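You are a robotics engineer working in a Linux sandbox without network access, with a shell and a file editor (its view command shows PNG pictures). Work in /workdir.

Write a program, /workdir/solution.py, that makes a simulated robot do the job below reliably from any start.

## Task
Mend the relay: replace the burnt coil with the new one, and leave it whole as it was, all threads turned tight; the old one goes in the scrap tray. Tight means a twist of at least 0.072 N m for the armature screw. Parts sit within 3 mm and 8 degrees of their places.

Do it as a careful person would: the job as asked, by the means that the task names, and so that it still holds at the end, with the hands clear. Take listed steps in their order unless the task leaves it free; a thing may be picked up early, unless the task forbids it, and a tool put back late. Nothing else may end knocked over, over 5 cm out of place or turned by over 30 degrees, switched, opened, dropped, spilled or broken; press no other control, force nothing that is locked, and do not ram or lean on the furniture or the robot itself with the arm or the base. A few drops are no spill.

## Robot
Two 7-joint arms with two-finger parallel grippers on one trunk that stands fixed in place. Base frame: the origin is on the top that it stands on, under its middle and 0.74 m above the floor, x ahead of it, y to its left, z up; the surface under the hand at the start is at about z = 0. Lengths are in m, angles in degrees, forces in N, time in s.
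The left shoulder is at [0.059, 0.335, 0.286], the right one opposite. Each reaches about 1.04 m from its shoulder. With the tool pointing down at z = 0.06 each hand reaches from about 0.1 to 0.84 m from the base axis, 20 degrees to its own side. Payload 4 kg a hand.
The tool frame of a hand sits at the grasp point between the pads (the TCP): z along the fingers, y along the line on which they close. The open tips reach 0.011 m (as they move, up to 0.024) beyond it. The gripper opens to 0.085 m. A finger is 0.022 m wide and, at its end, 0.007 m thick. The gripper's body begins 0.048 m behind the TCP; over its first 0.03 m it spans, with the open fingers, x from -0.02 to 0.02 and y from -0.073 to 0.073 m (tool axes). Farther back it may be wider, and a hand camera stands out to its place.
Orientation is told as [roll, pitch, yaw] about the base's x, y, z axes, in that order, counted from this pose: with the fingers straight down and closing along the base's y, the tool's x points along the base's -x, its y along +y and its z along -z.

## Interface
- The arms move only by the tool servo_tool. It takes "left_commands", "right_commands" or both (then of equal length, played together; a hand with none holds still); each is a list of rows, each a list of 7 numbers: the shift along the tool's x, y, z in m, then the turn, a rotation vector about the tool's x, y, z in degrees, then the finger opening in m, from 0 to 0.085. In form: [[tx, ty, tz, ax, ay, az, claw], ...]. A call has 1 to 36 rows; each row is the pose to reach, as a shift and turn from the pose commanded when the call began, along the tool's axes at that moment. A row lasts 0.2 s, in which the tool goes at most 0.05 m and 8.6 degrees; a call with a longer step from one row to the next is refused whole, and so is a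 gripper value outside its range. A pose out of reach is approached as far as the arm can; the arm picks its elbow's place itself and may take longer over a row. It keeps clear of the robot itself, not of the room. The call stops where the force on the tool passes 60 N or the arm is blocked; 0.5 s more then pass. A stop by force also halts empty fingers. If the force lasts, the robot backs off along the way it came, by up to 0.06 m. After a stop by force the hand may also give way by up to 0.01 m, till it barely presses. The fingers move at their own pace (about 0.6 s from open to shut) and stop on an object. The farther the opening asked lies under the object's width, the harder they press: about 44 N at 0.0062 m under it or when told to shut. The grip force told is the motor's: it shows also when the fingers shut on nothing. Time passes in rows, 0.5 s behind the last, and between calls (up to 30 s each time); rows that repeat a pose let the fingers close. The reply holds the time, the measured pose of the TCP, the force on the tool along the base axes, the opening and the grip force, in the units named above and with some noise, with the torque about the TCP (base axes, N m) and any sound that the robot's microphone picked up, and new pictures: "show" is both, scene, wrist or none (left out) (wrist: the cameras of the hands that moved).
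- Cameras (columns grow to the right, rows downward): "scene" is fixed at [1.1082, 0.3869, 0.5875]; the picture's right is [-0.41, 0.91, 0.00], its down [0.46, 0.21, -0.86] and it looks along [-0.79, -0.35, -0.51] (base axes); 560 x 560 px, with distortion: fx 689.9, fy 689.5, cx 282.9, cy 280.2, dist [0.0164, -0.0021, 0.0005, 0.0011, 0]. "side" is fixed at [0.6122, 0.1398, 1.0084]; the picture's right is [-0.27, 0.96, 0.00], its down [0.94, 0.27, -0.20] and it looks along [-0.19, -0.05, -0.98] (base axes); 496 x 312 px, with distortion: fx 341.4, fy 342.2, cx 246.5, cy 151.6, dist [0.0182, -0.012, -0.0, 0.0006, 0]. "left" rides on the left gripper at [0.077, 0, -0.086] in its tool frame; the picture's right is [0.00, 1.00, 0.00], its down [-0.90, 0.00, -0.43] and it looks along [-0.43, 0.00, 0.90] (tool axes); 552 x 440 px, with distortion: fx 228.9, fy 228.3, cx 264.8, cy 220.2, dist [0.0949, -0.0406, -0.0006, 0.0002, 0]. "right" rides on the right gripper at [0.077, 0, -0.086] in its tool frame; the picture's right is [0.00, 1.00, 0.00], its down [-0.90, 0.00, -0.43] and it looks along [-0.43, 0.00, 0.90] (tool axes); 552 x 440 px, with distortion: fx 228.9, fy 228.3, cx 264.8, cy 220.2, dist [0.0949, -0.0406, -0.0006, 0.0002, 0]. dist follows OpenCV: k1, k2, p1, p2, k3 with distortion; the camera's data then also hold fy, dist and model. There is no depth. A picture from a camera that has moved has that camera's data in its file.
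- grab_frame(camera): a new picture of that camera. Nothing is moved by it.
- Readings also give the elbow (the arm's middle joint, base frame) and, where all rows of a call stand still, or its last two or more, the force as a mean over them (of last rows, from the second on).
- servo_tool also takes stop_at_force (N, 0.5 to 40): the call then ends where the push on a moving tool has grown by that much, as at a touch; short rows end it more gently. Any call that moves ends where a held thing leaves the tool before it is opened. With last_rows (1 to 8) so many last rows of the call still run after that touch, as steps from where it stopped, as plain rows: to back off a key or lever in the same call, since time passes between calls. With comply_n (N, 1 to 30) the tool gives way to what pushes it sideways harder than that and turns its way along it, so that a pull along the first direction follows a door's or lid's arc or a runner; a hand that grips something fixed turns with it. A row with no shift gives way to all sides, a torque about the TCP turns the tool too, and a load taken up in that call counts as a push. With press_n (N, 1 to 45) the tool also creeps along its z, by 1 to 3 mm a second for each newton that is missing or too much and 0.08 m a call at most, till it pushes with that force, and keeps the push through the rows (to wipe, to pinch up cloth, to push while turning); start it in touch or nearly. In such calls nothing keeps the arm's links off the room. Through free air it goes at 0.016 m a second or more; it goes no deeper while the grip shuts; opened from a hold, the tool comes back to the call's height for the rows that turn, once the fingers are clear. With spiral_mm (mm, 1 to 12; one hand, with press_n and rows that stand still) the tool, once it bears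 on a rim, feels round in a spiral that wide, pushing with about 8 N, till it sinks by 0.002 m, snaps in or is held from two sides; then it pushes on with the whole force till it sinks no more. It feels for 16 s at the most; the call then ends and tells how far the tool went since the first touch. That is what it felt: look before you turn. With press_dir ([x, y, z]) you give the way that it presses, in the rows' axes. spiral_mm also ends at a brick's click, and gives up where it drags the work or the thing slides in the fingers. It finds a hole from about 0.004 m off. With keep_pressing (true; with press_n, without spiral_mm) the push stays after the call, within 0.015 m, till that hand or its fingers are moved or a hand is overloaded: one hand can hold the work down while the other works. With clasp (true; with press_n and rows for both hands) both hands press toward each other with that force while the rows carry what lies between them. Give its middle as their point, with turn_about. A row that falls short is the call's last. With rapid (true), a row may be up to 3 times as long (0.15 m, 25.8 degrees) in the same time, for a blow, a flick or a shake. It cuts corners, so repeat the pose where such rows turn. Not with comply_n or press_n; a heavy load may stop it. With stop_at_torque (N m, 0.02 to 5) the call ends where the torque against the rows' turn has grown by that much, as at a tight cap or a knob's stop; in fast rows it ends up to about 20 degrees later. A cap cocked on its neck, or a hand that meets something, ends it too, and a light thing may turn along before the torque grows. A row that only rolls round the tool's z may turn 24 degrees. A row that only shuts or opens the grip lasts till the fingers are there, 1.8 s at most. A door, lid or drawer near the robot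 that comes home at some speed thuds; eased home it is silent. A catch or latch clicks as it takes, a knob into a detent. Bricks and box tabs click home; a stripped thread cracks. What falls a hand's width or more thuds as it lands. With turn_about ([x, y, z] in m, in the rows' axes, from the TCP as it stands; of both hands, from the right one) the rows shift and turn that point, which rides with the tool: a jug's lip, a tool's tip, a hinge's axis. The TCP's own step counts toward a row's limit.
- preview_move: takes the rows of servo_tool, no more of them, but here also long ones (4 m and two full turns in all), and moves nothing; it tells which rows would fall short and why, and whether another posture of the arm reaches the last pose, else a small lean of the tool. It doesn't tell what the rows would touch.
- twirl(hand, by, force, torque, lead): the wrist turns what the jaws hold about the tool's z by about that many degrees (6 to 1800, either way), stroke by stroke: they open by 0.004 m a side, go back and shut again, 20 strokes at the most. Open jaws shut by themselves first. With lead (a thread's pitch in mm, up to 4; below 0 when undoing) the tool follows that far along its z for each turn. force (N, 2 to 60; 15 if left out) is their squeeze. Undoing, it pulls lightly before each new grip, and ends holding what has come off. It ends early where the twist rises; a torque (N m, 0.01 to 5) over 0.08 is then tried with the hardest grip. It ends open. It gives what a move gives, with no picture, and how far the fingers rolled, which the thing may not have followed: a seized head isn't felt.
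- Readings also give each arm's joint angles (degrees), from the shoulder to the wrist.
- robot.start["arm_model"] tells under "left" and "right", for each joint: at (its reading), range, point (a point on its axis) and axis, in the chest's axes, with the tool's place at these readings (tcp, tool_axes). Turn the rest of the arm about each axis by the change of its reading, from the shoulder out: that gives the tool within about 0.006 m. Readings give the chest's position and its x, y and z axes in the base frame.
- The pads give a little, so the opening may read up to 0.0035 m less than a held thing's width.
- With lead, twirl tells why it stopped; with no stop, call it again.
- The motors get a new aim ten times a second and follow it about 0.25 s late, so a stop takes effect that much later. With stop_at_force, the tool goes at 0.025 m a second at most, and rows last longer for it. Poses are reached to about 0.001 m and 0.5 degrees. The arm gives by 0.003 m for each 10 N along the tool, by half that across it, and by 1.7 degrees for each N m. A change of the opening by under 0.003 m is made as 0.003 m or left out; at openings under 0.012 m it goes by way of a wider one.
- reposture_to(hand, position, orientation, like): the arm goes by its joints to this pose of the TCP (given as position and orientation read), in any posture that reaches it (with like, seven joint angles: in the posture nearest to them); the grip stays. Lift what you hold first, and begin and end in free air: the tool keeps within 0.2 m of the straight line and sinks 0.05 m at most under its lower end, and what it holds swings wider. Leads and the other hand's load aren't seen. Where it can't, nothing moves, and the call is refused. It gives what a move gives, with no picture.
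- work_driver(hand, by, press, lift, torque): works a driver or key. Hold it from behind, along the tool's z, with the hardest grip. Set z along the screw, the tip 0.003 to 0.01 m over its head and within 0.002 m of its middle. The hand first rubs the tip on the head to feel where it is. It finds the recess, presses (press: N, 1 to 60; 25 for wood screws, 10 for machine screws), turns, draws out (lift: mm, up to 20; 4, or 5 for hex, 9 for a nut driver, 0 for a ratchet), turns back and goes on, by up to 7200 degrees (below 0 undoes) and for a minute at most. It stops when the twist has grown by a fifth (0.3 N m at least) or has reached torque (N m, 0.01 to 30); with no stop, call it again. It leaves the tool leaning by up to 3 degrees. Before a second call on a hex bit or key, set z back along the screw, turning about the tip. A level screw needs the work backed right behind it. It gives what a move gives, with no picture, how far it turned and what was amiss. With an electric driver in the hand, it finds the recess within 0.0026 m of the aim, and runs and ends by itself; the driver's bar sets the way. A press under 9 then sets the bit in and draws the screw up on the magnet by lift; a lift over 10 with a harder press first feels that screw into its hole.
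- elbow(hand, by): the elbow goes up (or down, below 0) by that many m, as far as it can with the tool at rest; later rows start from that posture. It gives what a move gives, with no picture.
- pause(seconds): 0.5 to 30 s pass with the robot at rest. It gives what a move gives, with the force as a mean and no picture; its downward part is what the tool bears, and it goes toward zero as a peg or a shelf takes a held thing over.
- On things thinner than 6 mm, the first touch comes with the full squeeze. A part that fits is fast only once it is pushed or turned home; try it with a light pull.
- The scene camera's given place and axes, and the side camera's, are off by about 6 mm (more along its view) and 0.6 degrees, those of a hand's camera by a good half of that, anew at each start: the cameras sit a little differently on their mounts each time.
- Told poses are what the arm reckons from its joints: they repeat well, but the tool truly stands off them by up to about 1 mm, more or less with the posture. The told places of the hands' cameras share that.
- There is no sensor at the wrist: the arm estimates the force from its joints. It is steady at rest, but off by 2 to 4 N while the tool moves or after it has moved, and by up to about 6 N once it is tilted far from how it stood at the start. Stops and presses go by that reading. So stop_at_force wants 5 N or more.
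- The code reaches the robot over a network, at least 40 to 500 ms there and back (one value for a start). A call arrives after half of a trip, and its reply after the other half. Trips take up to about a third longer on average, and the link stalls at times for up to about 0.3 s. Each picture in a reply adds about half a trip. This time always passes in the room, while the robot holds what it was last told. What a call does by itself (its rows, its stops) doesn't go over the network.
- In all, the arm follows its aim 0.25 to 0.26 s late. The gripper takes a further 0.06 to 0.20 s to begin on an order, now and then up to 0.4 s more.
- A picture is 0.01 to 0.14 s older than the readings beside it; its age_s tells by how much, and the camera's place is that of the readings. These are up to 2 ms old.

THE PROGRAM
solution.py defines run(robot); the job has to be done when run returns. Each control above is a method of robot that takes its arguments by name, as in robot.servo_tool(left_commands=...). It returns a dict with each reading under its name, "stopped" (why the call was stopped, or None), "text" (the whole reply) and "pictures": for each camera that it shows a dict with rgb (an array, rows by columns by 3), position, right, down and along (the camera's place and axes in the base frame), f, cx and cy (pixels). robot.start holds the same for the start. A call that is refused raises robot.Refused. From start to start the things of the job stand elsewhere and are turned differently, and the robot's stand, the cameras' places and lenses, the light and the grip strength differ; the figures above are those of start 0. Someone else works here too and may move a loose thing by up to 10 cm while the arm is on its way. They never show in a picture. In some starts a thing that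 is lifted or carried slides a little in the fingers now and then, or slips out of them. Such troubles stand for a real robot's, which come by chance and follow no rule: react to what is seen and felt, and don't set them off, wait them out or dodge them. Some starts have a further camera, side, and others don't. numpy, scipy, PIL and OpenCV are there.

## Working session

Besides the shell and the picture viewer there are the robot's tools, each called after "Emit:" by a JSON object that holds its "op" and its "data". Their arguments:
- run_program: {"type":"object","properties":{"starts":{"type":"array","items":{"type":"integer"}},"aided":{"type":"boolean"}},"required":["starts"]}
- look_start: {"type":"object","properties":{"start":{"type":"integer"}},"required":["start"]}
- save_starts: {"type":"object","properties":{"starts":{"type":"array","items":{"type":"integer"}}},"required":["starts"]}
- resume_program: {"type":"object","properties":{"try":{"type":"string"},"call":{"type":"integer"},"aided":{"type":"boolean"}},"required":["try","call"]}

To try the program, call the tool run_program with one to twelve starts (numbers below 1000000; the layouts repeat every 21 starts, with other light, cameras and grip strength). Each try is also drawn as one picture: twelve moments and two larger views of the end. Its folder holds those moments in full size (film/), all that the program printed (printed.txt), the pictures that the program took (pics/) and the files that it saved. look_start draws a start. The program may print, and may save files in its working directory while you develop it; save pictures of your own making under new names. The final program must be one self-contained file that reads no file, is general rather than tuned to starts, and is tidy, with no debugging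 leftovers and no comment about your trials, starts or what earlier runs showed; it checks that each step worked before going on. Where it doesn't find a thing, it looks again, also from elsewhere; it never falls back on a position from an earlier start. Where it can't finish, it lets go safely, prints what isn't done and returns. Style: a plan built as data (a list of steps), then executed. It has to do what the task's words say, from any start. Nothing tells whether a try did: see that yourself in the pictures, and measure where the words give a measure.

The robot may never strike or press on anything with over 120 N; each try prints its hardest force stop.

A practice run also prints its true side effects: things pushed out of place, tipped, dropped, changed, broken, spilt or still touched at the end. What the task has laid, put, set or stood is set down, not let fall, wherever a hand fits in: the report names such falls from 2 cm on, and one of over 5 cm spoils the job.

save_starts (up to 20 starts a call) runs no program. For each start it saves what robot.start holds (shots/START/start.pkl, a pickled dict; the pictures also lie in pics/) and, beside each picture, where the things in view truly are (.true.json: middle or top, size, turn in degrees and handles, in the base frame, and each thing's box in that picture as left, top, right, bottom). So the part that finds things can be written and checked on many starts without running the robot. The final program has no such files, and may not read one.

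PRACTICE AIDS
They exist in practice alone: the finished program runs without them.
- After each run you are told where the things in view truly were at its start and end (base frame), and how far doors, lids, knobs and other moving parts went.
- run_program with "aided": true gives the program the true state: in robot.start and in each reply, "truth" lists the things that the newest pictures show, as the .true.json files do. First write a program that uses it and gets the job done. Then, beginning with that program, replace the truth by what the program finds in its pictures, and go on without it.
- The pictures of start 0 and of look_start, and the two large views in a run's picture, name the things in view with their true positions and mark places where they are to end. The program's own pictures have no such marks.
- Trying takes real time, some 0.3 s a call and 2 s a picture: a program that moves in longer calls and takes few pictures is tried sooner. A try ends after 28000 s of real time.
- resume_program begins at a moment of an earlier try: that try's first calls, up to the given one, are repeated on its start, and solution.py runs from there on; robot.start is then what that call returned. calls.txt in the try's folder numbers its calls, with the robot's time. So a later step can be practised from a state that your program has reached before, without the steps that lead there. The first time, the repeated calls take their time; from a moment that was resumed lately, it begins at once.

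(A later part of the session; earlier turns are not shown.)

```bash
cd /workdir && cat dev/m_shape.py dev/m_view.py dev/m_parts.py
```

```text
# ---------------------------------------------------------------- shapes (given in mm, kept in m)

class Box:
    def __init__(self, x, y, z, colour=None):
        self.low, self.high = np.array([x, y, z], float).T / 1000
        self.colour = colour

    def edges(self, eye, gap):
        """Points on the edges that face the eye, and the edges' directions."""
        points, ways = [], []
        for a, b, c in ((0, 1, 2), (1, 2, 0), (2, 0, 1)):
            count = int((self.high[a] - self.low[a]) / gap + 0.3)
            for i, u in ((-1, self.low[b]), (1, self.high[b])):
                for j, w in ((-1, self.low[c]), (1, self.high[c])):
                    if i * (eye[b] - u) > 0 or j * (eye[c] - w) > 0:
                        p = np.zeros((count, 3))
                        p[:, a], p[:, b], p[:, c] = spread(self.low[a], self.high[a], count), u, w
                        points.append(p)
                        ways.append(np.tile(np.eye(3)[a], (count, 1)))
        return np.vstack(points or [np.zeros((0, 3))]), np.vstack(ways or [np.zeros((0, 3))])

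    def skin(self, gap):
        ticks = [np.r_[a, spread(a, b, max(1, int((b - a) / gap))), b] for a, b in zip(self.low, self.high)]
        grid = np.stack(np.meshgrid(*ticks), -1).reshape(-1, 3)
        return grid[((grid == self.low) | (grid == self.high)).sum(1) == 1]

    def hides(self, points, eye):
        way = eye - points + 1e-12
        a, b = (self.low + 2e-5 - points) / way, (self.high - 2e-5 - points) / way
        return np.maximum(np.minimum(a, b).max(1), 0) < np.minimum(np.maximum(a, b).min(1), 1)


class Round:
    """A cylinder or cone along z; rims tells which of its two ends show as a line."""

    def __init__(self, radius, z, colour=None, at=(0, 0), rims=(True, True)):
        self.radius, self.z, self.at = np.ones(2) * radius / 1000, vec(*z) / 1000, vec(*at) / 1000
        self.colour, self.rims = colour, rims
        self.low = vec(*(self.at - self.radius.max()), self.z[0])
        self.high = vec(*(self.at + self.radius.max()), self.z[1])

    def ring(self, radius, z, gap):
        angle = np.linspace(0, 2 * np.pi, max(6, int(2 * np.pi * radius / gap)), endpoint=False)
        out = np.c_[np.cos(angle), np.sin(angle), 0 * angle]
        return vec(*self.at, z) + radius * out, np.cross((0, 0, 1), out)

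    def edges(self, eye, gap):
        parts = [self.ring(r, z, gap) for r, z, shown in zip(self.radius, self.z, self.rims) if shown]
        side = eye[:2] - self.at
        slope = (self.radius[1] - self.radius[0]) / (self.z[1] - self.z[0])
        graze = (self.radius[0] + slope * (eye[2] - self.z[0])) / max(norm(side), 1e-9)
        for sign in (-1, 1) if abs(graze) < 0.9 else ():
            angle = math.atan2(side[1], side[0]) + sign * math.acos(graze)
            a, b = np.c_[self.at + np.outer(self.radius, (math.cos(angle), math.sin(angle))), self.z]
            u = spread(0, 1, int(norm(b - a) / gap + 0.3))
            parts.append((a + np.outer(u, b - a), np.tile((b - a) / norm(b - a), (len(u), 1))))
        return tuple(np.vstack([np.zeros((0, 3))] + [part[i] for part in parts]) for i in (0, 1))

    def skin(self, gap):
        u = spread(0, 1, max(1, int((self.z[1] - self.z[0]) / gap)))
        rings = list(zip(np.interp(u, (0, 1), self.radius), np.interp(u, (0, 1), self.z)))
        rings += [(0.65 * r, z) for r, z in zip(self.radius, self.z)]
        return np.vstack([self.ring(r, z, gap)[0] for r, z in rings])

    def hides(self, points, eye):
        way, q = eye - points + 1e-12, points[:, :2] - self.at
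        slope = (self.radius[1] - self.radius[0]) / (self.z[1] - self.z[0])
        r, dr = self.radius[0] - 2e-5 + slope * (points[:, 2] - self.z[0]), slope * way[:, 2]
        u, v = ((z - points[:, 2]) / way[:, 2] for z in self.z + (2e-5, -2e-5))
        first, last = np.maximum(np.minimum(u, v), 0), np.minimum(np.maximum(u, v), 1)
        a = (way[:, :2] ** 2).sum(1) - dr * dr
        b = (q * way[:, :2]).sum(1) - r * dr
        c = (q * q).sum(1) - r * r
        nearest = np.clip(-b / np.where(abs(a) < 1e-12, 1e-12, a), first, last)
        return (first < last) & np.any([a * t * t + 2 * b * t + c < 0 for t in (first, nearest, last)], 0)


def spread(low, high, count):
    return low + (high - low) * (np.arange(count) + 1) / (count + 1)


def hidden(solids, points, eye):
    return np.any([np.zeros(len(points), bool)] + [s.hides(points, eye) for s in solids if s.colour != 'clear'], 0)


def fingers(width):
    """What of the gripper may be in its camera's way."""
    half, tip = 500 * width, 22 - 14 * (width / 0.085) ** 2
    solids = [Box((-40, 30), (-45, 45), (-80, -50))]
    for s in (-1, 1):
        solids.append(Box((-12, 12), sorted((s * (half - 0.3), s * (half + 10))), (tip - 40, tip + 1)))
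        solids.append(Box((-21, 21), sorted((s * (half + 1), s * 75)), (-70, tip - 33)))
    return solids


def hand_points(width):
    """Points all over the gripper, its camera and the wrist."""
    boxes = fingers(width)[1:] + [Box((-35, 35), (-42, 42), (-130, -75)), Box((58, 96), (-22, 22), (-108, -70))]
    corners = [corner for box in boxes for corner in itertools.product(*zip(box.low, box.high))]
    return np.vstack([corners, Round(48, (-300, -130)).skin(0.03), *(box.skin(0.015) for box in boxes)])


def grid(span, step, axes=np.eye(3)[:2]):
    ticks = np.arange(-round(span / step), round(span / step) + 1) * step
    return np.stack(np.meshgrid(*[ticks] * len(axes)), -1).reshape(-1, len(axes)) @ axes


class Part:
    """A thing's shape, and what is known of its pose in the base frame.

    solids show in pictures and unseen ones only take up room. mark is the colour, middle and size
    of the patch that gives it away, period the turn after which it looks the same, faint the
    strength of its edges, sure the likeness that counts as seeing it, and rests its poses on a
    level top, the proper one first. Its state is lost, loose (found as it happens to lie), parked
    (upright on the bare table), held or fitted (in the relay).
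    """

    def __init__(self, name, solids, unseen=(), mark=None, period=360, faint=1.0, sure=0.42, rests=(STILL,)):
        self.name, self.solids, self.unseen = name, solids, unseen
        self.period, self.faint, self.sure, self.rests = period, faint, sure, rests
        self.colour, self.mark, self.patch = (mark[0], vec(*mark[1]) / 1000, mark[2] / 1000) if mark else (None,) * 3
        bulk = [*solids, *unseen]
        self.low, self.high = np.min([s.low for s in bulk], 0), np.max([s.high for s in bulk], 0)
        self.middle = (self.low + self.high) / 2
        self.points = np.vstack([s.skin(0.009) for s in bulk])
        self.paint = {}
        for s in solids:
            if s.colour:
                skin = s.skin(0.12 * norm(s.high - s.low))
                self.paint[s.colour] = np.vstack([self.paint.get(s.colour, skin[:0]), skin])
        self.pose = None
        self.state = 'lost'

    @property
    def centre(self):
        return apply(self.pose, self.middle)

    def lose(self):
        self.state = 'lost'


class Relief:
    """The heights of some parts on the table, grown sideways by a margin."""

    def __init__(self, parts, top, margin):
        heights = np.full((400, 400), top, np.float32)
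        for part in parts:
            points = apply(part.pose, part.points)
            np.maximum.at(heights, self.cells(points), points[:, 2])
        self.heights = cv2.dilate(heights, cv2.getStructuringElement(cv2.MORPH_ELLIPSE, [2 * round(margin / 0.004) + 1] * 2))

    @staticmethod
    def cells(points):
        return tuple(np.clip((points[:, :2] + (0.3, 0.7)) / 0.004, 0, 399).astype(int).T)

    def sunk(self, points):
        """How deep the deepest of these points lies under the relief."""
        return (self.heights[self.cells(points)] - points[:, 2]).max()


# ---------------------------------------------------------------- pictures

class View:
    """A picture of a hand's camera."""

    def __init__(self, picture, hand):
        self.hand, self.tool, self.fingers = hand, hand.pose, fingers(hand.width)
        self.rgb = picture['rgb'].astype(np.float32)
        self.soft = np.sqrt(self.rgb + 4)
        self.size = vec(*self.rgb.shape[1::-1])
        self.focal = vec(picture['f'], picture.get('fy', picture['f']))
        self.middle = vec(picture['cx'], picture['cy'])
        self.distortion = vec(*picture.get('dist', [0] * 5))

    @property
    def pose(self):
        return self.tool @ self.hand.mount

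    def pixels(self, points):
        """Where points given in the camera's axes show."""
        depth = np.maximum(points[..., 2], 1e-3)
        x, y = points[..., 0] / depth, points[..., 1] / depth
        r = np.minimum(x * x + y * y, 2.5)
        k1, k2, p1, p2, k3 = self.distortion
        gain = 1 + r * (k1 + r * (k2 + r * k3))
        return np.stack([x * gain + 2 * p1 * x * y + p2 * (r + 2 * x * x),
                         y * gain + p1 * (r + 2 * y * y) + 2 * p2 * x * y], -1) * self.focal + self.middle

    def project(self, points):
        return self.pixels(apply(inv(self.pose), points))

    def rays(self, pixels):
        matrix = np.array([[self.focal[0], 0, self.middle[0]], [0, self.focal[1], self.middle[1]], [0, 0, 1]])
        q = cv2.undistortPoints(np.array(pixels, float).reshape(-1, 1, 2), matrix, self.distortion)[:, 0]
        return np.c_[q, np.ones(len(q))]

    def on_level(self, pixels, height):
        """Where the rays of these pixels meet a level plane."""
        rays = self.rays(pixels) @ self.pose[:3, :3].T
        return self.pose[:3, 3] + rays * (height - self.pose[2, 3]) / np.minimum(rays[:, 2:], -1e-3)

    def sees(self, points):
        """Which of these points are in the picture and not behind the fingers."""
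        uv = self.project(points)
        inside = ((uv > 5) & (uv < self.size - 5)).all(1)
        return inside & ~hidden(self.fingers, apply(inv(self.tool), points), self.hand.mount[:3, 3])

    def visible(self, solids, pose, points, others):
        shown = self.sees(apply(pose, points))
        for blockers, place in [(solids, pose), *others]:
            to_local = inv(place)
            shown &= ~hidden(blockers, apply(to_local @ pose, points), apply(to_local, self.pose[:3, 3]))
        return shown

    def outline(self, solids, pose, spacing, others=()):
        """Visible edge points of a shape, so many pixels apart, and the edges' normals in the picture."""
        eye = apply(inv(pose), self.pose[:3, 3])
        parts = [s.edges(eye, spacing * max(norm(eye), 0.1) / self.focal[0]) for s in solids]
        points, ways = (np.vstack([part[i] for part in parts]) for i in (0, 1))
        along = self.project(apply(pose, points + 1e-3 * ways)) - self.project(apply(pose, points))
        length = np.linalg.norm(along, axis=1)
        keep = length > 0.3e-3 * self.focal[0] / max(norm(eye), 0.2)
        if others is not None:
            keep &= self.visible(solids, pose, points, others)
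        return points[keep], along[keep, ::-1] * (1, -1) / length[keep, None]

    def nearest_edges(self, pixels, normals, reach):
        """Offset along each normal to the likeliest edge, and that edge's strength."""
        steps = np.arange(-reach - 1.5, reach + 1.51, 0.5)
        across = normals[:, None, None] * steps[:, None, None]
        along = (normals[:, ::-1] * (1, -1))[:, None, None] * vec(-1.5, 0, 1.5)[:, None]
        profile = sample(self.soft, pixels[:, None, None] + across + along, cv2.INTER_CUBIC).mean(2)
        slope = np.linalg.norm(profile[:, 3:] - profile[:, :-3], axis=2)
        steps = (steps[3:] + steps[:-3]) / 2
        peaks = slope[:, 1:-1] * ((slope[:, 1:-1] >= slope[:, :-2]) & (slope[:, 1:-1] > slope[:, 2:]))
        best = np.argmax(np.sqrt(peaks) * np.exp(-0.25 * (steps[1:-1] / (0.6 * reach)) ** 2), 1)
        rows = np.arange(len(best))
        a, b, c = (slope[rows, best + i] for i in range(3))
        return steps[best + 1] + np.clip(0.25 * (a - c) / np.minimum(a - 2 * b + c, -1e-6), -0.5, 0.5), peaks[rows, best]

    def open(self):
        """1 where the picture shows the room, 0 on the fingers and along the border."""
        columns, rows = (np.arange(2, n, 4) for n in self.size)
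        pixels = np.stack(np.meshgrid(columns, rows), -1).reshape(-1, 2)
        free = self.sees(apply(self.pose, self.rays(pixels))).reshape(len(rows), -1)
        return cv2.resize(free.astype(np.float32), self.rgb.shape[1::-1])

    def tints(self):
        """For each colour, how well each pixel has it, from 0 to 1."""
        r, g, b = cv2.split(cv2.GaussianBlur(self.rgb, None, 0.7) + 2)
        warm, golden, light = (r - g) / (r + g), (g - b) / (g + b), r + g + b
        light /= np.median(light[self.open > 0.5])
        grey = ramp(warm, -0.1, -0.05) * ramp(warm, 0.16, 0.1) * ramp(golden, 0.3, 0.2)
        maps = {'red': ramp(warm, 0.13, 0.21) * ramp(golden, 0.3, 0.2),
                'yellow': ramp(golden, 0.17, 0.3) * ramp(warm, -0.05, 0.02) * ramp(warm, 0.26, 0.19),
                'brown': ramp(warm, 0.06, 0.11) * ramp(warm, 0.32, 0.26) * ramp(light, 1.3, 0.9),
                'dark': np.maximum(grey * ramp(light, 1.3, 0.9), ramp(light, 0.5, 0.35)),
                'pale': grey * ramp(light, 1.0, 1.3)}
        return {colour: tint * self.open for colour, tint in maps.items()}

    def slopes(self):
        """For each of eight directions, how strong an edge runs across it near each pixel."""
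        soft = cv2.GaussianBlur(self.soft, None, 0.8)
        dx, dy = (cv2.Sobel(soft, -1, i, 1 - i, scale=0.2) for i in (1, 0))
        maps = [np.linalg.norm(dx * math.cos(a) + dy * math.sin(a), axis=2) for a in np.arange(8) * np.pi / 8]
        maps = [np.maximum(maps[i] - 1.5 * maps[i - 4], 0) * self.open for i in range(8)]
        return np.array([cv2.GaussianBlur(cv2.dilate(m, np.ones((3, 3))), None, 0.7) for m in maps])

    def clutter(self, points):
        """The share of these points that shows something other than bare table."""
        cells = self.cells(points, np.zeros((1, 3)))
        return np.maximum(ramp(self.slopes.max(0)[cells], 0.5, 1.0), self.tints['pale'][cells]).mean()

    def blobs(self, colour):
        """Middle and area of each patch of a colour."""
        _, _, stats, middles = cv2.connectedComponentsWithStats((self.tints[colour] > 0.5).astype(np.uint8))
        return [(m, area) for m, area in zip(middles[1:], stats[1:, cv2.CC_STAT_AREA]) if area > 12]

    def cells(self, points, shifts):
        uv = np.clip(self.project(points + shifts[:, None]), 0, self.size - 1).round().astype(int)
        return uv[..., 1], uv[..., 0]

    def likeness(self, part, pose, shifts=np.zeros((1, 3)), others=()):
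        """How much the picture looks like the part at this pose, from 0 to 1, for each of the shifts."""
        others = [(part.unseen, pose), *others]
        points, normals = self.outline(part.solids, pose, 5, others)
        direction = np.round(np.arctan2(normals[:, 1], normals[:, 0]) * 8 / np.pi).astype(int) % 8
        strength = self.slopes[(direction, *self.cells(apply(pose, points), shifts))]
        scores = [np.tanh(strength / part.faint).sum(1) / (len(points) + 8)]
        for colour, skin in part.paint.items():
            skin = skin[self.visible(part.solids, pose, skin, others)]
            if len(skin) > 3:
                scores.append(self.tints[colour][self.cells(apply(pose, skin), shifts)].mean(1))
        return scores[0] * (0.2 + 0.8 * np.mean(scores[1:], 0) if scores[1:] else 1)


def ramp(x, zero, one):
    return np.clip((x - zero) / (one - zero), 0, 1)


def sample(image, pixels, method=cv2.INTER_LINEAR):
    rows = pixels.astype(np.float32).reshape(len(pixels), -1, 2)
    found = cv2.remap(image, rows, None, method, borderMode=cv2.BORDER_REPLICATE)
    return found.reshape(*pixels.shape[:-1], -1)


def nudge(x):
    return frame(x[:3], rot(*x[3:6]))


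def fit_edges(sightings, freedom, reaches=(4, 3, 2, 1.5, 1.5), faint=1.0):
    """Parameters, a priori zero within freedom, that put shapes' edges on those in the pictures.

    A sighting is (view, solids, place, others): place(x) gives the shape's pose for the
    parameters x, and others are the (solids, pose) that may stand in front of it.
    """
    freedom = vec(*freedom)
    x, free = 0 * freedom, np.flatnonzero(freedom)
    for reach in reaches:
        rows = [np.zeros((0, len(free) + 2))]
        for view, solids, place, others in sightings:
            points, normals = view.outline(solids, place(x), 4, others)
            if len(points):
                pixels = view.project(apply(place(x), points))
                moved = [view.project(apply(place(x + 1e-3 * freedom * (np.arange(len(x)) == i)), points))
                         for i in free]
                slopes = ((np.array(moved) - pixels) * normals).sum(2) * 1e3
                rows.append(np.column_stack([*view.nearest_edges(pixels, normals, reach), *slopes]))
        rows = np.vstack(rows)
        offset, strength, J = rows[:, 0], rows[:, 1], rows[:, 2:]
        step = np.zeros(len(free))
        for _ in range(6):
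            weight = np.minimum(strength / faint, 1) / (1 + ((offset - J @ step) / (0.3 * reach)) ** 2) ** 2
            step = np.linalg.solve(J.T @ (weight[:, None] * J) + np.eye(len(free)),
                                   J.T @ (weight * offset) - x[free] / freedom[free])
        x[free] += step * freedom[free]
    return x


# ---------------------------------------------------------------- the parts (mm)

NO_RIMS = (False, False)
PADS = [box for s in (-1, 1) for box in (Box((9.8, 9.8), sorted((s * 44.65, s * 50)), (-28.4, 8.5)),
                                         Box((-9.6, -9.6), (s * 42, s * 42), (-28.4, 8.5)),
                                         Box((-9.6, 9.8), (s * 42, s * 42), (8.5, 8.5)))]
BASE = [Box((-80, 80), (-55.1, 55.1), (6.8, 6.8), 'pale'), Box((-47, 47), (-31.2, 31.2), (6.8, 25.7), 'dark'),
        Box((-40.3, 40.3), (-24.5, 24.5), (25.7, 30.7))]
TOP = [Box((-33.9, 37), (-11.1, 11.1), (80, 80)), Box((-4.6, 20.4), (-11, 11), (80, 90), 'red')]
INSIDE = [Round(17, (32, 74), at=(6, 0)), Box((-35, -15), (-13, 13), (30, 77)), Box((30, 37), (-10, 10), (30, 76))]
BLADE = [Round((3, 1.2), (-6, 0), 'dark', rims=(False, True)), Round(3, (-15.4, -6), 'dark', rims=NO_RIMS),
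         Round(2.8, (-101, -15.4), rims=(False, True))]
HANDLE = [Round((13.3, 11), (-106, -101.5), 'red', rims=(False, True)),
          Round((12.7, 13.3), (-127, -106), 'red', rims=(True, False)),
          Round((16.5, 12.7), (-160, -127), 'dark', rims=NO_RIMS),
          Round(16.5, (-187.7, -160), 'dark', rims=(True, False)),
          Round((13, 16.5), (-202, -187.7), 'red', rims=(True, False))]
ARMATURE = [Box((-41, 29), (-11.1, 11.1), (2.9, 2.9), 'pale'), Box((-12.6, 12), (-11.2, 11.2), (2.9, 12.6), 'red'),
            Box((12, 28.9), (4.75, 9.25), (3, 3)), Box((12, 28.9), (-9.25, -4.75), (3, 3))]
STRIP = [Box((-41, 29), (-11, 11), (0, 2))]
LID = [Box((-43.7, 43.7), (-27.5, 27.5), (70.5, 70.5))]
WALLS = [Box((-43.7, 43.7), (-27.5, 27.5), (0, 70.5), 'clear')]
TABS = [Box((-14, 14), (-14, 14), (0, 7))]
TRAY = [box for s in (-1, 1) for box in (Box((-65.5, 65.5), sorted((s * 46, s * 50.8)), (0, 29.2), 'red'),
                                         Box(sorted((s * 60.7, s * 65.5)), (-50.8, 50.8), (0, 29.2), 'red'))]


SEATS = {'cover': shift(z=0.025), 'armature': shift(0.008, 0, 0.077),
         'burnt coil': shift(0.006, 0, 0.032), 'new coil': shift(0.006, 0, 0.032)}


def coil_shape(colour):
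    return [Box((-17.8, 17.8), (-17.8, 17.8), (7.8, 12.3), 'dark'), Round(16.2, (14, 40.2), colour),
            Round(17.8, (40.2, 41.8), 'dark'), Round(4.6, (41.79, 41.81), rims=(False, True))]


def make_parts():
    driver_rests = (shift(z=0.0115) @ turn(y=93.3) @ shift(z=0.102),)
    coil_rests = (STILL, shift(z=0.0178) @ turn(y=90), shift(z=0.0418) @ turn(y=180))
    armature_rests = (STILL, shift(z=0.0112) @ turn(x=90), shift(z=0.0112) @ turn(x=-90))
    parts = [Part('relay', BASE + TOP, INSIDE, ('red', (8, 0, 88), 28)),
             Part('cover', LID, WALLS, period=180, faint=0.3, sure=0.62),
             Part('armature', ARMATURE, STRIP, ('red', (0, 0, 9), 24), sure=0.55, rests=armature_rests),
             Part('burnt coil', coil_shape('brown'), TABS, ('brown', (0, 0, 26), 26), 90, rests=coil_rests),
             Part('new coil', coil_shape('yellow'), TABS, ('yellow', (0, 0, 26), 26), 90, rests=coil_rests),
             Part('driver', BLADE + HANDLE, (), ('red', (0, 0, -114), 26), rests=driver_rests),
             Part('tray', TRAY, (), ('red', (0, 0, 15), 115), 180)]
    return {part.name: part for part in parts}
```

```bash
cd /workdir && cat dev/m_find.py; cat dev/d_log.py; cat mk mkx; cat dev/x_screw.py; cat dev/lab2.py
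```

```text
# ---------------------------------------------------------------- finding things

def best_of(fits):
    return max(fits, key=lambda fit: fit[0], default=(0, None))


def about(part, pose, change, axes=np.eye(3)):
    """The pose after a change that is given in these axes, about the part's middle."""
    pivot = frame(apply(pose, part.middle), axes)
    return pivot @ change @ inv(pivot) @ pose


def lean_of(pose):
    """The rotation vector that brings the pose's most upright axis to plumb."""
    axis = pose[:3, abs(pose[2, :3]).argmax()]
    return np.degrees(np.cross(axis * np.sign(axis[2]), (0, 0, 1)))


def pixel_size(view, point):
    return max(apply(inv(view.pose), point)[2], 0.05) / view.focal[0]


def ranked(part, view, poses, span, others=(), axes=np.eye(3)[:2]):
    """Each pose, shifted by up to span to where it looks most like the part, with that likeness; best first."""
    found = []
    for pose in poses:
        shifts = grid(span, 2.5 * pixel_size(view, apply(pose, part.middle)), axes)
        scores = view.likeness(part, pose, shifts, others)
        found.append((scores.max(), frame(shifts[scores.argmax()]) @ pose))
    return sorted(found, key=lambda item: -item[0])


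def refine(part, view, pose, freedom, others=(), axes=np.eye(3)):
    """The pose fitted to the edges, free by so much along and about the axes, and its likeness."""
    def place(x):
        return about(part, pose, nudge(x), axes)

    pose = place(fit_edges([(view, part.solids, place, [(part.unseen, pose), *others])], freedom, faint=part.faint))
    return view.likeness(part, pose, others=others)[0], pose


def turn_step(part, view, point):
    return min(15.0, math.degrees(5 * pixel_size(view, point) / norm(part.high - part.low) * 2))


def guesses(part, rest, view, top, near, radius):
    """Poses in this rest, turned every way, that put the part's mark on a patch of its colour (if it has one)."""
    mark = apply(rest, part.mark if part.colour else part.middle)
    if part.colour:
        found = [(view.on_level([pixel], top + mark[2])[0], area) for pixel, area in view.blobs(part.colour)]
        points = [p for p, area in found if 0.3 < math.sqrt(area) * pixel_size(view, p) / part.patch < 1.7]
    else:
        points = vec(*near[:2], top + mark[2]) + grid(min(radius, 0.15), 0.03)
        points = points[view.sees(points)]
    period = part.period if abs(rest[2, 2]) > 0.99 else 360
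    return [flat(*point, yaw) @ frame(-mark) @ rest for point in points if norm(point[:2] - near[:2]) < radius
            for yaw in np.arange(0, period, turn_step(part, view, point))]


def calibrate(hand, relay, views):
    """Find how the hand's camera sits on its mount from views of the relay; gives the relay's pose too."""
    pose, rows = relay.pose.copy(), []
    seen = np.concatenate([ranked(relay, view, [pose], 0.024)[0][1][:2, 3] for view in views])
    for R in (view.pose[:3, :3] for view in views):
        rows.append(np.c_[np.eye(2), np.outer(R[:2, 2], R[2, :2] / R[2, 2]) - R[:2, :2]])
    pose[0, 3], pose[1, 3], right, lower = np.linalg.lstsq(np.vstack(rows), seen, rcond=None)[0]
    hand.mount = hand.mount @ shift(right, lower)

    def through(view, x):
        return view.pose @ inv(nudge(x[6:])) @ inv(view.pose)

    for reaches, pads in (((7, 6, 5, 4, 3), []), ((4, 3, 2, 2), []), ((3, 3, 2, 1.5, 1.5), views[::2])):
        sightings = [(v, relay.solids, lambda x, v=v: through(v, x) @ pose @ nudge(x), [(relay.unseen, pose)])
                     for v in views]
        sightings += [(v, PADS, lambda x, v=v: through(v, x) @ v.tool, None) for v in pads]
        x = fit_edges(sightings, [0.005, 0.005, 0.0015, 0, 0, 2] + [0.004] * 3 + [0.5] * 3, reaches)
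        pose, hand.mount = pose @ nudge(x), hand.mount @ nudge(x[6:])
    return min(view.likeness(relay, pose)[0] for view in views), pose


def in_fingers(part, view, held):
    """The part's pose in the tool's frame, changed only if it has clearly slid or pivoted between the pads."""
    axes = view.tool[:3, :3]
    step = turn_step(part, view, view.tool[:3, 3])
    poses = [view.tool @ turn(y=a) @ held for a in np.arange(-round(35 / step), round(35 / step) + 1) * step]
    starts = [view.tool @ held] + [pose for _, pose in ranked(part, view, poses, 0.014, axes=axes.T[::2])[:3]]
    fits = [refine(part, view, pose, (0.003, 0.0005, 0.003, 0.5, 4, 0.5), axes=axes) for pose in starts]
    score, pose = best_of(fits)
    if score > max(view.likeness(part, starts[0])[0] + 0.13, part.sure):
        return inv(view.tool) @ pose
    return held


def pinched(part, held, round_side):
    """The part's pose in the tool's frame once the pads have centred and squared it."""
    normal = held[1, :3] * ((1, 1, 0) if round_side else abs(held[1, :3]) == abs(held[1, :3]).max())
    R = rot(*np.degrees(np.cross(held[:3, :3] @ normal / norm(normal), (0, 1, 0)))) @ held[:3, :3]
    return frame(apply(held, part.middle) * (1, 0, 1) - R @ part.middle, R)


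def driver_in_hand(tip):
    """The pose in the tool's frame of a driver that is held from behind and has its tip here."""
    return frame(tip, rot(*np.degrees([-tip[1], tip[0], 0]) / tip[2]) @ rot(0, 0, -90))


def locate_tip(sightings, tip):
    """Where the driver's tip is in a hand, from (view, that hand's pose) pairs, and how sure that is."""
    shaft, end = (BLADE[:2] + [Round(2.8, (back, -15.4), rims=(False, True))] for back in (-45, -20))
    shifts = grid(0.012, 0.001, np.eye(3))
    scores = np.mean([view.likeness(Part('shaft', shaft), tool @ driver_in_hand(tip), shifts @ tool[:3, :3].T)
                      for view, tool in sightings], 0)
    tip = tip + shifts[scores.argmax()]
    x = fit_edges([(view, end, lambda x, tool=tool: frame(x[3:]) @ tool @ driver_in_hand(tip + x[:3]), None)
                   for view, tool in sightings], [0.002] * 3 + [0.0007] * 3, (3, 2, 1.5, 1.5))
    return scores.max(), tip + x[:3]


def tab_contrast(view, side):
    """How clearly a row of three tabs shows under the edge of a coil's foot that faces along the side's x."""
    across, height = np.meshgrid(np.linspace(-0.0095, 0.0095, 39), np.linspace(0.001, 0.005, 9))
    points = np.stack([np.full_like(across, 0.015), across, height], -1)
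    profile = sample(view.soft, view.project(apply(side, points))).mean(0)
    u = across[0] / 0.0124
    terms = np.c_[np.cos(2 * np.pi * u), np.ones_like(u), u, u * u]
    return norm(np.linalg.lstsq(terms, profile, rcond=None)[0][0])


def plan_view(view, point, span):
    """The picture round a point as it would look from straight above, in steps of 0.1 mm."""
    offsets = grid(span, 0.0001)
    return sample(view.soft.mean(2), view.project(point + offsets).reshape(round(math.sqrt(len(offsets))), -1, 2))[..., 0]


def screw_head(view, near, model):
    """How well the screw's head, of which a plan view is given, shows on the level of a point near it, and where."""
    disc = np.linalg.norm(grid(0.0045, 0.0001), axis=1).reshape(model.shape) < 0.0045
    scores = cv2.matchTemplate(plan_view(view, near, 0.0105), model, cv2.TM_CCOEFF_NORMED, mask=disc.astype(np.float32))
    return scores.max(), near + grid(0.006, 0.0001)[scores.argmax()]


# ---- development only: logging against the truth
import pickle, traceback
np.set_printoptions(precision=2,suppress=True,linewidth=220)
class D: calls=0; t=0; truth={}; fresh=set(); n=0; tag=''; f=open('log.txt','w'); job=None; rest={}; last=''; leaning=False
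TN={'cover':'relay cover','armature':'relay armature','burnt coil':'burnt coil','new coil':'coil','driver':'cross screwdriver','tray':'scrap tray'}
def log(*a): print(f'[{D.calls} t{D.t:.0f}]',*a,file=D.f,flush=True)
def note(rep):
    t=rep.get('truth') or []
    if isinstance(t,dict): t=t['things']
    for x in t:
        if 'centre' not in x: continue
        n=x['name']; D.truth[n]=x; c=vec(*x['centre'])
        h=next((h for h in((D.job.left,D.job.right) if D.job else()) if h.part and TN[h.part.name]==n),None)
        if h:
            o=apply(inv(h.pose),c); old=D.rest.get((n,h.side)); D.rest.pop(n,None)
            if old is None or np.abs(o-old).max()>.0026:
                log('INHAND' if old is None else 'SLIDE',n,h.side,o*1e3,'belief',apply(h.held,h.part.middle)*1e3,'yaw',x['yaw'],'tilt',x['tilt'],'z',c[2]); D.rest[n,h.side]=o
        else:
            D.rest.pop((n,'left'),None); D.rest.pop((n,'right'),None); old=D.rest.get(n)
            if n=='armature screw':
                if (x['tilt']>3)!=D.leaning: log('SCREW',x['centre'],'tilt',x['tilt']); D.leaning=x['tilt']>3
            elif old is None or np.abs(c-old).max()>.004:
                log('AT' if old is None else 'MOVED',n,x['centre'],'yaw',x['yaw'],'tilt',x['tilt'])
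                D.rest[n]=c
def err(part,pose):
    t=D.truth.get(TN.get(part.name))
    if t is None or pose is None: return ''
    lying=pose@inv(part.rests[0])
    return f"err {(apply(pose,part.middle)-t['centre'])*1e3} yaw {wrap(heading(lying)-t['yaw'],min(part.period,180)):.1f} tilt {math.degrees(math.acos(np.clip(lying[2,2],-1,1))):.0f}/{t['tilt']}"
def patch(cls,name):
    def deco(f):
        old=getattr(cls,name); setattr(cls,name,lambda s,*a,**k:f(old,s,*a,**k))
    return deco
D.states=open('states.pkl','wb')
def snapshot(j):
    return dict(parts={k:(p.state,p.pose) for k,p in j.parts.items()},job={k:v for k,v in vars(j).items() if isinstance(v,(int,float,np.ndarray,type(None),np.floating))},
        hands={h.side:dict({k:v for k,v in vars(h).items() if k not in('link','arm')},part=h.part and h.part.name) for h in(j.left,j.right)},index=D.index)
D.index=0
@patch(Link,'call')
def _(old,s,name,**k):
    if D.job: pickle.dump((D.calls,snapshot(D.job)),D.states); D.states.flush()
    try: rep=old(s,name,**k)
    except s.robot.Refused as e:
        log('REFUSED',name,str(e)[:200]); raise
    D.calls+=1; D.t=rep['time_s']; note(rep)
    odd=[l for l in rep['text'].split('\n') if l.strip() and not l.startswith(('left_','right_','chest','time_s','stopped in','picture','truth')) and not any(w in l for w in('joints allow','hardest press','stops so far'))]
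    if odd and name!='reposture_to' or any('heard' in l for l in odd): log('TEXT',[l[:160] for l in odd])
    if rep['stopped'] and not('stop_at_force' in k and 'grew' in rep['stopped']): log('STOPPED',rep['stopped'][:170])
    return rep
@patch(View,'__init__')
def _(old,s,pic,hand):
    old(s,pic,hand); D.n+=1; pic=dict(pic); pic['rgb']=cv2.imencode('.png',pic['rgb'])[1]
    name=[f.name for f in traceback.extract_stack() if f.name not in('_','<lambda>','look','__init__','<genexpr>')][-1]; s.name=D.last=f'{D.n:03d}_{name}'
    state={p.name:(p.state,p.pose) for p in D.job.parts.values()}
    pickle.dump(dict(pic=pic,side=hand.side,last={k:v for k,v in hand.link.readings.items() if k not in('pictures','text','truth')},truth=dict(D.truth),mount=hand.mount,offset=hand.offset,state=state,held=hand.held,part=hand.part and hand.part.name),open(f'S_{s.name}.pkl','wb'))
@patch(Job,'__init__')
def _(old,s,robot): old(s,robot); D.job=s; note(robot.start); pickle.dump({k:robot.start[k] for k in('arm_model','chest position')},open('model.pkl','wb'))
@patch(Bench,'match')
def _(old,s,part,view,pose):
    r=old(s,part,view,pose); log(' match',part.name,part.state,view.name,f'{r[0]:.2f} d',(apply(r[1],part.middle)-apply(pose,part.middle))*1e3,err(part,r[1])); return r
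@patch(Bench,'search')
def _(old,s,part,view,*a):
    r=old(s,part,view,*a); log(' search',part.name,view.name,f'{r[0]:.2f}',None if r[1] is None else apply(r[1],part.middle)*1e3,err(part,r[1])); return r
@patch(Bench,'measure')
def _(old,s,h):
    r=old(s,h); log(' measure',h.side,s.relay.pose[:3,3]*1e3,f'{heading(s.relay.pose):.2f}','offset',h.offset*1e3); return r
@patch(Bench,'spot')
def _(old,s,p):
    r=old(s,p); log(' spot',p.name,r*1e3); return r
@patch(Bench,'review_hold')
def _(old,s,h):
    b=h.held; old(s,h)
    if h.held is not b: log(' REVIEW',h.part.name,D.last,(apply(h.held,h.part.middle)-apply(b,h.part.middle))*1e3,rotvec(h.held@inv(b)),err(h.part,h.pose@h.held))
@patch(Hand,'lower')
def _(old,s,g):
    r=old(s,g); log(' lower',s.part.name,f'{r*1e3:.1f}',(s.pose-g)[:2,3]*1e3,'q',np.round(s.read('joint angles')),err(s.part,s.pose@s.held)); return r
@patch(Hand,'press')
def _(old,s,f,**k):
    r=old(s,f,**k); log(' press',f,k,s.pose[:3,3]*1e3,s.read('wrist_force')); return r
@patch(Hand,'close')
def _(old,s,w):
    r=old(s,w); log(' close',s.side,r,s.width,s.read('wrist_force'),s.read('orientation'),'q',np.round(s.read('joint angles'))); return r
@patch(Job,'stroke')
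def _(old,s,sense,aim,force):
    S='armature screw'; a=D.truth.get(S,{}).get('yaw',0); r=old(s,sense,aim,force); t=D.truth.get(S)
    log(' stroke',sense,aim*1e3,force,f'level {r[0]*1e3:.1f}',r[1],*(('d',(-sense*(t['yaw']-a))%360,'top',t['foot_top_z'][1]) if t else())); return r
def _tip(sightings,tip,old=locate_tip):
    r=old(sightings,tip); t=D.truth.get(TN['driver'])
    log(' tip',f'{r[0]:.2f}',(r[1]-TIP)*1e3,'true',t and round((apply(inv(sightings[-1][1]),t['centre'])[2]+.1023-.168)*1e3,1)); return r
locate_tip=_tip
def _tabs(view,side,old=tab_contrast):
    r=old(view,side); t=D.truth.get('coil'); log(' tabs',view.name,f'{r:.3f}','true side',t and abs(round(wrap(heading(side)-t['yaw'],180)))); return r
tab_contrast=_tabs
def _cal(*a,old=calibrate):
    r=old(*a); log(' calibrate',f'{r[0]:.2f}'); return r
calibrate=_cal
def _step(text,f):
    def g(job,*a):
        log('==',text)
        try: return f(job,*a)
        except Exception as e:
            log('TROUBLE',type(e).__name__,e,[f'{x.name}:{x.lineno}' for x in traceback.extract_tb(e.__traceback__) if x.name not in('_','<lambda>','g')]); raise
    return g
_w={}
for _s in PLAN:
    if _s[1] not in _w: _w[_s[1]]=_step(_s[1].__name__,_s[1])
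PLAN=[(s[0],_w[s[1]],*s[2:]) for s in PLAN]
Job.undo_screw=_w[Job.undo_screw]; Job.recover=_step('recover',Job.recover)
def run(robot,old=run):
    old(robot); log('END',{n:(t['centre'],t['yaw'],t['tilt']) for n,t in D.truth.items()}); print('calls',D.calls,'time',D.t)
#!/bin/bash
# mk [dev]: build solution.py
cd /workdir; cat dev/m_{geom,hand,shape,view,parts,find,bench,job}.py > solution.py
[ -n "$1" ] && cat "${@/#/dev/}" >> solution.py
python -m py_compile solution.py && wc -l solution.py; python -m pyflakes solution.py 2>/dev/null | grep -v "redefinition"
#!/usr/bin/env python
# mkx RUN/START CALL|vVIEW script.py : solution.py that resumes with the state of that moment; script defines go(job)
import sys,pickle,base64,glob,os,subprocess,zlib
r,at,script=sys.argv[1:4]; d='/workdir/runs/'+r.replace('/','_start'); src=os.environ.get('FROM',r); sd='/workdir/runs/'+src.replace('/','_start')
model=pickle.load(open(sd+'/model.pkl' if os.path.exists(sd+'/model.pkl') else f"/workdir/shots/{r.split('/')[1]}/start.pkl",'rb')); model={k:model[k] for k in('arm_model','chest position')}
if at[0]=='v':
    hands={}
    for f in sorted(glob.glob(d+'/S_*.pkl'))[:int(at[1:])]:
        v=pickle.load(open(f,'rb')); hands[v['side']]=dict(mount=v['mount'],offset=v['offset'],part=v['part'],held=v['held'])
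    st=dict(parts=v['state'],hands=hands,job={})
else:
    f=open(d+'/states.pkl','rb')
    while True:
        n,st=pickle.load(f)
        if n>=int(at): break
ov=[pickle.load(open(f,'rb')) for f in sorted(glob.glob(sd+'/S_*_survey.pkl'))[:3]]
blob=base64.b64encode(zlib.compress(pickle.dumps((model,st,[(o['pic'],o['last']) for o in ov])))).decode()
subprocess.run(['./mk','d_log.py'])
open('/workdir/solution.py','a').write(f"\nBLOB='{blob}'\n"+open('/workdir/dev/d_resume.py').read()+open('/workdir/dev/'+script).read())
def go(j):
    L,A=j.left,j.armature; L.opening,L.room=0,.045
    L.take(A,HELD); hole=apply(j.relay.pose,(-.025,0,0))
    def head(standing=False):
        v=L.look(); t=D.truth['armature screw']; near=hole+(0,0,.0885) if standing else apply(A.pose,(-.033,0,.0058))
        s,p=screw_head(v,near,MODEL); return s,p,t
    def line(tag,standing=True):
        s,p,t=head(standing); o=(p-hole)*1e3; h=(L.pose-g)[:3,3]*1e3
        log('SC',tag,f"hand {h[0]:.1f} {h[1]:.1f} {h[2]:.1f} | {s:.2f} screw {o[0]:.1f} {o[1]:.1f} {((t['centre']-hole)*1e3).round()[:2]} foot {t['foot_top_z'][0]*1e3:.0f} tilt {t['tilt']} yaw {t['yaw']:.0f}"); return t
    def rel(ways): L.send([frame(L.pose[:3,:3].T@w) for w in ways])
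    seat=j.seat(A); g=seat@inv(L.held); j.carry(L,g); Z=vec(0,0,1)
    for dx,dy in TRIALS:
        L.move(shift(z=.02)@g,shift(z=.0085)@g,step=.003,rest=1)
        for n in range(7):
            s,p,t=head(); e=(hole+(dx/1e3,dy/1e3,0)-p)*(1,1,0); e[2]=g[2,3]+.0085-L.pose[2,3]
            if norm(e[:2])<.00025 and abs(e[2])<.001: break
            rel([.8*e+Z*h*.001 for h in(3,6,6,5,4,3,2,1,0)])
        at=L.pose; L.slide(-.004,.001); d=(L.pose-at)[:2,3]*1e3; o=(p-hole)[:2]*1e3
        t=line(f"n{n} at {o[0]+d[0]:.1f} {o[1]+d[1]:.1f} drift {norm(d):.1f} tilt {t['tilt']} yaw {t['yaw']:.0f} ->")
        if norm((t['centre']-hole)[:2])>.003 and t['tilt']<20:
            for F in (6,10,15,22):
                L.press(F); t=line(f'  press {F}')
                if L.pose[2,3]<g[2,3]+.0015: break
        if t['tilt']>20:
            for _ in range(4): L.slide(.003,.001); t=line('  up',False)
            if t['tilt']>20: return
        L.slide(.016,.002)
TRIALS=[(r*a,r*b) for r in(0,.5,1.,1.5) for a,b in((1,0),(-1,0),(0,1),(0,-1),(.7,-.7),(-.7,.7))]
import os; os.environ['MODS']='geom hand shape view parts find bench job'
from lab import *
TN={'cover':COV,'armature':ARM,'burnt coil':OLD,'new coil':NEW,'driver':DRV,'tray':'scrap tray'}
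class Off(Job):
    def __init__(s):
        s.parts=make_parts(); s.relay,s.cover,s.armature,s.burnt,s.coil,s.driver,s.tray=s.parts.values(); s.overviews=[]
def load(run,n):
    """view number n of a run, with a bench in the state of that moment"""
    f=glob.glob(f"/workdir/runs/{run.replace('/','_start')}/S_{n:03d}_*.pkl")[0]; d=raw(f); h=FH(d['side']); L=d['last']
    h.mount=d['mount']; h.pose=frame(L[h.side+'_position']-d['offset'],facing(*L[h.side+'_orientation'])); h.width=L[h.side+'_gripper_width']
    v=View(d['pic'],h); v.truth=d['truth']; v.name=d['name']; v.extra=d; v.last=L; b=Off()
    for k,(st,P) in d['state'].items(): b.parts[k].state,b.parts[k].pose=st,P
    return v,b
def err(part,pose,v):
    t=v.truth.get(TN.get(part.name))
    if t is None or pose is None: return ''
    lying=pose@inv(part.rests[0])
    return f"err {((apply(pose,part.middle)-t['centre'])*1e3).round(1)} yaw {wrap(heading(lying)-t['yaw'],min(part.period,180)):.1f} tilt {math.degrees(math.acos(np.clip(lying[2,2],-1,1))):.0f}/{t['tilt']}"
```

```bash
cd /workdir && grep -h " lower armature" runs/02[2-5]_start*/log.txt | cut -c1-150; echo; grep -n "TROUBLE\|REFUSED\|TEXT\|MOVED\|STOPPED" runs/025_start38/log.txt | cut -c1-330 | head -40
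```

```text
[267 t733]  lower armature -0.2 [ 0.63 -0.6 ] q [ 22.  35.  -3. 125.   4.  20. 152.] err [ 0.69 -0.6   0.22] yaw -0.0 tilt 0/0
[330 t883]  lower armature 0.4 [0.28 0.07] q [ 28.  40.  -3.  88.   2.  52. 148.] err [0.31 0.07 0.82] yaw -0.0 tilt 0/0
[247 t659]  lower armature 0.6 [-0.29  0.34] q [ 16.  35.  -5. 125.   8.  20. 152.] err [ 0.73 -0.52 -0.18] yaw -0.4 tilt 0/0
[311 t792]  lower armature -0.4 [ 0.3  -0.07] q [ 30.  36.  -5.  97.   4.  47. 143.] err [ 0.33  0.02 -1.18] yaw 0.2 tilt 0/0
[254 t662]  lower armature 42.0 [0.36 0.38] q [ 42.  38.  43. 116. -39.  41.  26.] err [-2.16  0.7   0.16] yaw -0.0 tilt 0/0
[254 t679]  lower armature 41.8 [1.07 0.36] q [ 41.  37.  42. 116. -38.  41.  26.] err [-1.32 -0.14  1.15] yaw -0.4 tilt 0/0
[255 t675]  lower armature 0.1 [0.5  0.17] q [  8.  37.  -8. 119.  11.  24. 156.] err [ 1.19 -0.2  -0.17] yaw 0.0 tilt 0/0
[322 t811]  lower armature 0.2 [-0.26 -0.34] q [ 16.  44. -12.  82.  10.  55. 150.] err [-0.59 -0.7  -0.06] yaw -0.0 tilt 0/0
[281 t737]  lower armature -0.2 [-0.14  0.07] q [  4.  34.  -8. 130.  15.  17. 154.] err [0.61 0.48 0.35] yaw -0.1 tilt 0/0
[341 t874]  lower armature 0.3 [ 0.38 -0.24] q [ 23.  41. -12.  88.  10.  52. 142.] err [0.1  0.21 0.86] yaw -0.1 tilt 0/0

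45:[17 t84] MOVED coil [0.861, 0.054, 0.021] yaw -132.0 tilt 0
51:[17 t84] TROUBLE Retry the new coil has been moved ['ready_coil:1280', 'set_aside:1270', 'lift:1252', 'pick:1114', 'look:1106']
60:[39 t134] STOPPED stopped in row 17 (left hand): the force on the tool changed by as much as was asked; the commanded pose now lies on the row's line, as far along as the tool got
71:[55 t168] TEXT ['heard: pop']
73:[59 t181] STOPPED stopped in row 9 (left hand): the force on the tool changed by as much as was asked; the commanded pose now lies on the row's line, as far along as the tool got
74:[60 t182] STOPPED stopped in row 4 (left hand): the force on the tool changed by as much as was asked; the commanded pose now lies on the row's line, as far along as the tool got
90:[90 t270] STOPPED stopped (right hand): the held thing left the tool; the commanded pose is now the measured one
91:[90 t270] TROUBLE Slipped the driver slipped from the right hand ['undo_screw:1561', 'fetch_driver:1442', 'travel:258', 'check_hold:199']
98:[101 t292] REFUSED reposture_to it found no way there; nothing moved
99:[102 t297] TEXT ['right hand out of reach, approached as far as the arm can: row 20 (row 20: the arm would meet the other arm; short by 0.009 m and 1.0 degrees)']
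100:[103 t298] TEXT ['right hand out of reach, approached as far as the arm can: row 1 (row 1: the arm would meet the other arm; short by 0.007 m and 1.0 degrees)']
101:[103 t298] TROUBLE Retry the right hand fell short of its goal ['undo_screw:1557', 'return_driver:1491', 'pick:1109', 'go:269', 'travel:256', 'move:244']
104:[104 t300] REFUSED reposture_to it found no way there; nothing moved
105:[105 t301] TEXT ['right hand out of reach, approached as far as the arm can: row 2 (row 2: the arm would meet the other arm; short by 0.023 m and 0.0 degrees)']
106:[106 t302] TEXT ['right hand out of reach, approached as far as the arm can: row 1 (row 1: the arm would meet the other arm; short by 0.025 m and 0.0 degrees)']
107:[106 t302] TROUBLE Retry the right hand fell short of its goal ['undo_screw:1557', 'return_driver:1491', 'pick:1109', 'go:269', 'travel:256', 'move:244']
110:[106 t302] REFUSED reposture_to it found no way there; nothing moved
111:[107 t302] TEXT ['right hand out of reach, approached as far as the arm can: row 1 (row 1: the arm would meet the other arm; short by 0.025 m and 0.0 degrees)']
112:[108 t303] TEXT ['right hand out of reach, approached as far as the arm can: row 1 (row 1: the arm would meet the other arm; short by 0.025 m and 0.0 degrees)']
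113:[108 t303] TROUBLE Retry the right hand fell short of its goal ['undo_screw:1557', 'return_driver:1491', 'pick:1109', 'go:269', 'travel:256', 'move:244']
116:[108 t303] REFUSED reposture_to it found no way there; nothing moved
117:[109 t304] TEXT ['right hand out of reach, approached as far as the arm can: row 1 (row 1: the arm would meet the other arm; short by 0.025 m and 0.0 degrees)']
118:[110 t305] TEXT ['right hand out of reach, approached as far as the arm can: row 1 (row 1: the arm would meet the other arm; short by 0.025 m and 0.0 degrees)']
119:[110 t305] TROUBLE Retry the right hand fell short of its goal ['undo_screw:1557', 'return_driver:1491', 'pick:1109', 'go:269', 'travel:256', 'move:244']
122:[110 t305] REFUSED reposture_to it found no way there; nothing moved
123:[111 t306] TEXT ['right hand out of reach, approached as far as the arm can: row 1 (row 1: the arm would meet the other arm; short by 0.025 m and 0.0 degrees)']
124:[112 t306] TEXT ['right hand out of reach, approached as far as the arm can: row 1 (row 1: the arm would meet the other arm; short by 0.025 m and 0.0 degrees)']
125:[112 t306] TROUBLE Retry the right hand fell short of its goal ['undo_screw:1557', 'return_driver:1491', 'pick:1109', 'go:269', 'travel:256', 'move:244']
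128:[112 t306] REFUSED reposture_to it found no way there; nothing moved
129:[113 t307] TEXT ['right hand out of reach, approached as far as the arm can: row 1 (row 1: the arm would meet the other arm; short by 0.025 m and 0.0 degrees)']
130:[114 t308] TEXT ['right hand out of reach, approached as far as the arm can: row 1 (row 1: the arm would meet the other arm; short by 0.025 m and 0.0 degrees)']
131:[114 t308] TROUBLE Retry the right hand fell short of its goal ['undo_screw:1557', 'return_driver:1491', 'pick:1109', 'go:269', 'travel:256', 'move:244']
134:[114 t308] REFUSED reposture_to it found no way there; nothing moved
135:[115 t309] TEXT ['right hand out of reach, approached as far as the arm can: row 1 (row 1: the arm would meet the other arm; short by 0.025 m and 0.0 degrees)']
136:[116 t310] TEXT ['right hand out of reach, approached as far as the arm can: row 1 (row 1: the arm would meet the other arm; short by 0.025 m and 0.0 degrees)']
137:[116 t310] TROUBLE Retry the right hand fell short of its goal ['undo_screw:1557', 'return_driver:1491', 'pick:1109', 'go:269', 'travel:256', 'move:244']
140:[116 t310] REFUSED reposture_to it found no way there; nothing moved
141:[117 t311] TEXT ['right hand out of reach, approached as far as the arm can: row 1 (row 1: the arm would meet the other arm; short by 0.025 m and 0.0 degrees)']
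142:[118 t311] TEXT ['right hand out of reach, approached as far as the arm can: row 1 (row 1: the arm would meet the other arm; short by 0.025 m and 0.0 degrees)']
143:[118 t311] TROUBLE Retry the right hand fell short of its goal ['undo_screw:1557', 'return_driver:1491', 'pick:1109', 'go:269', 'travel:256', 'move:244']
```

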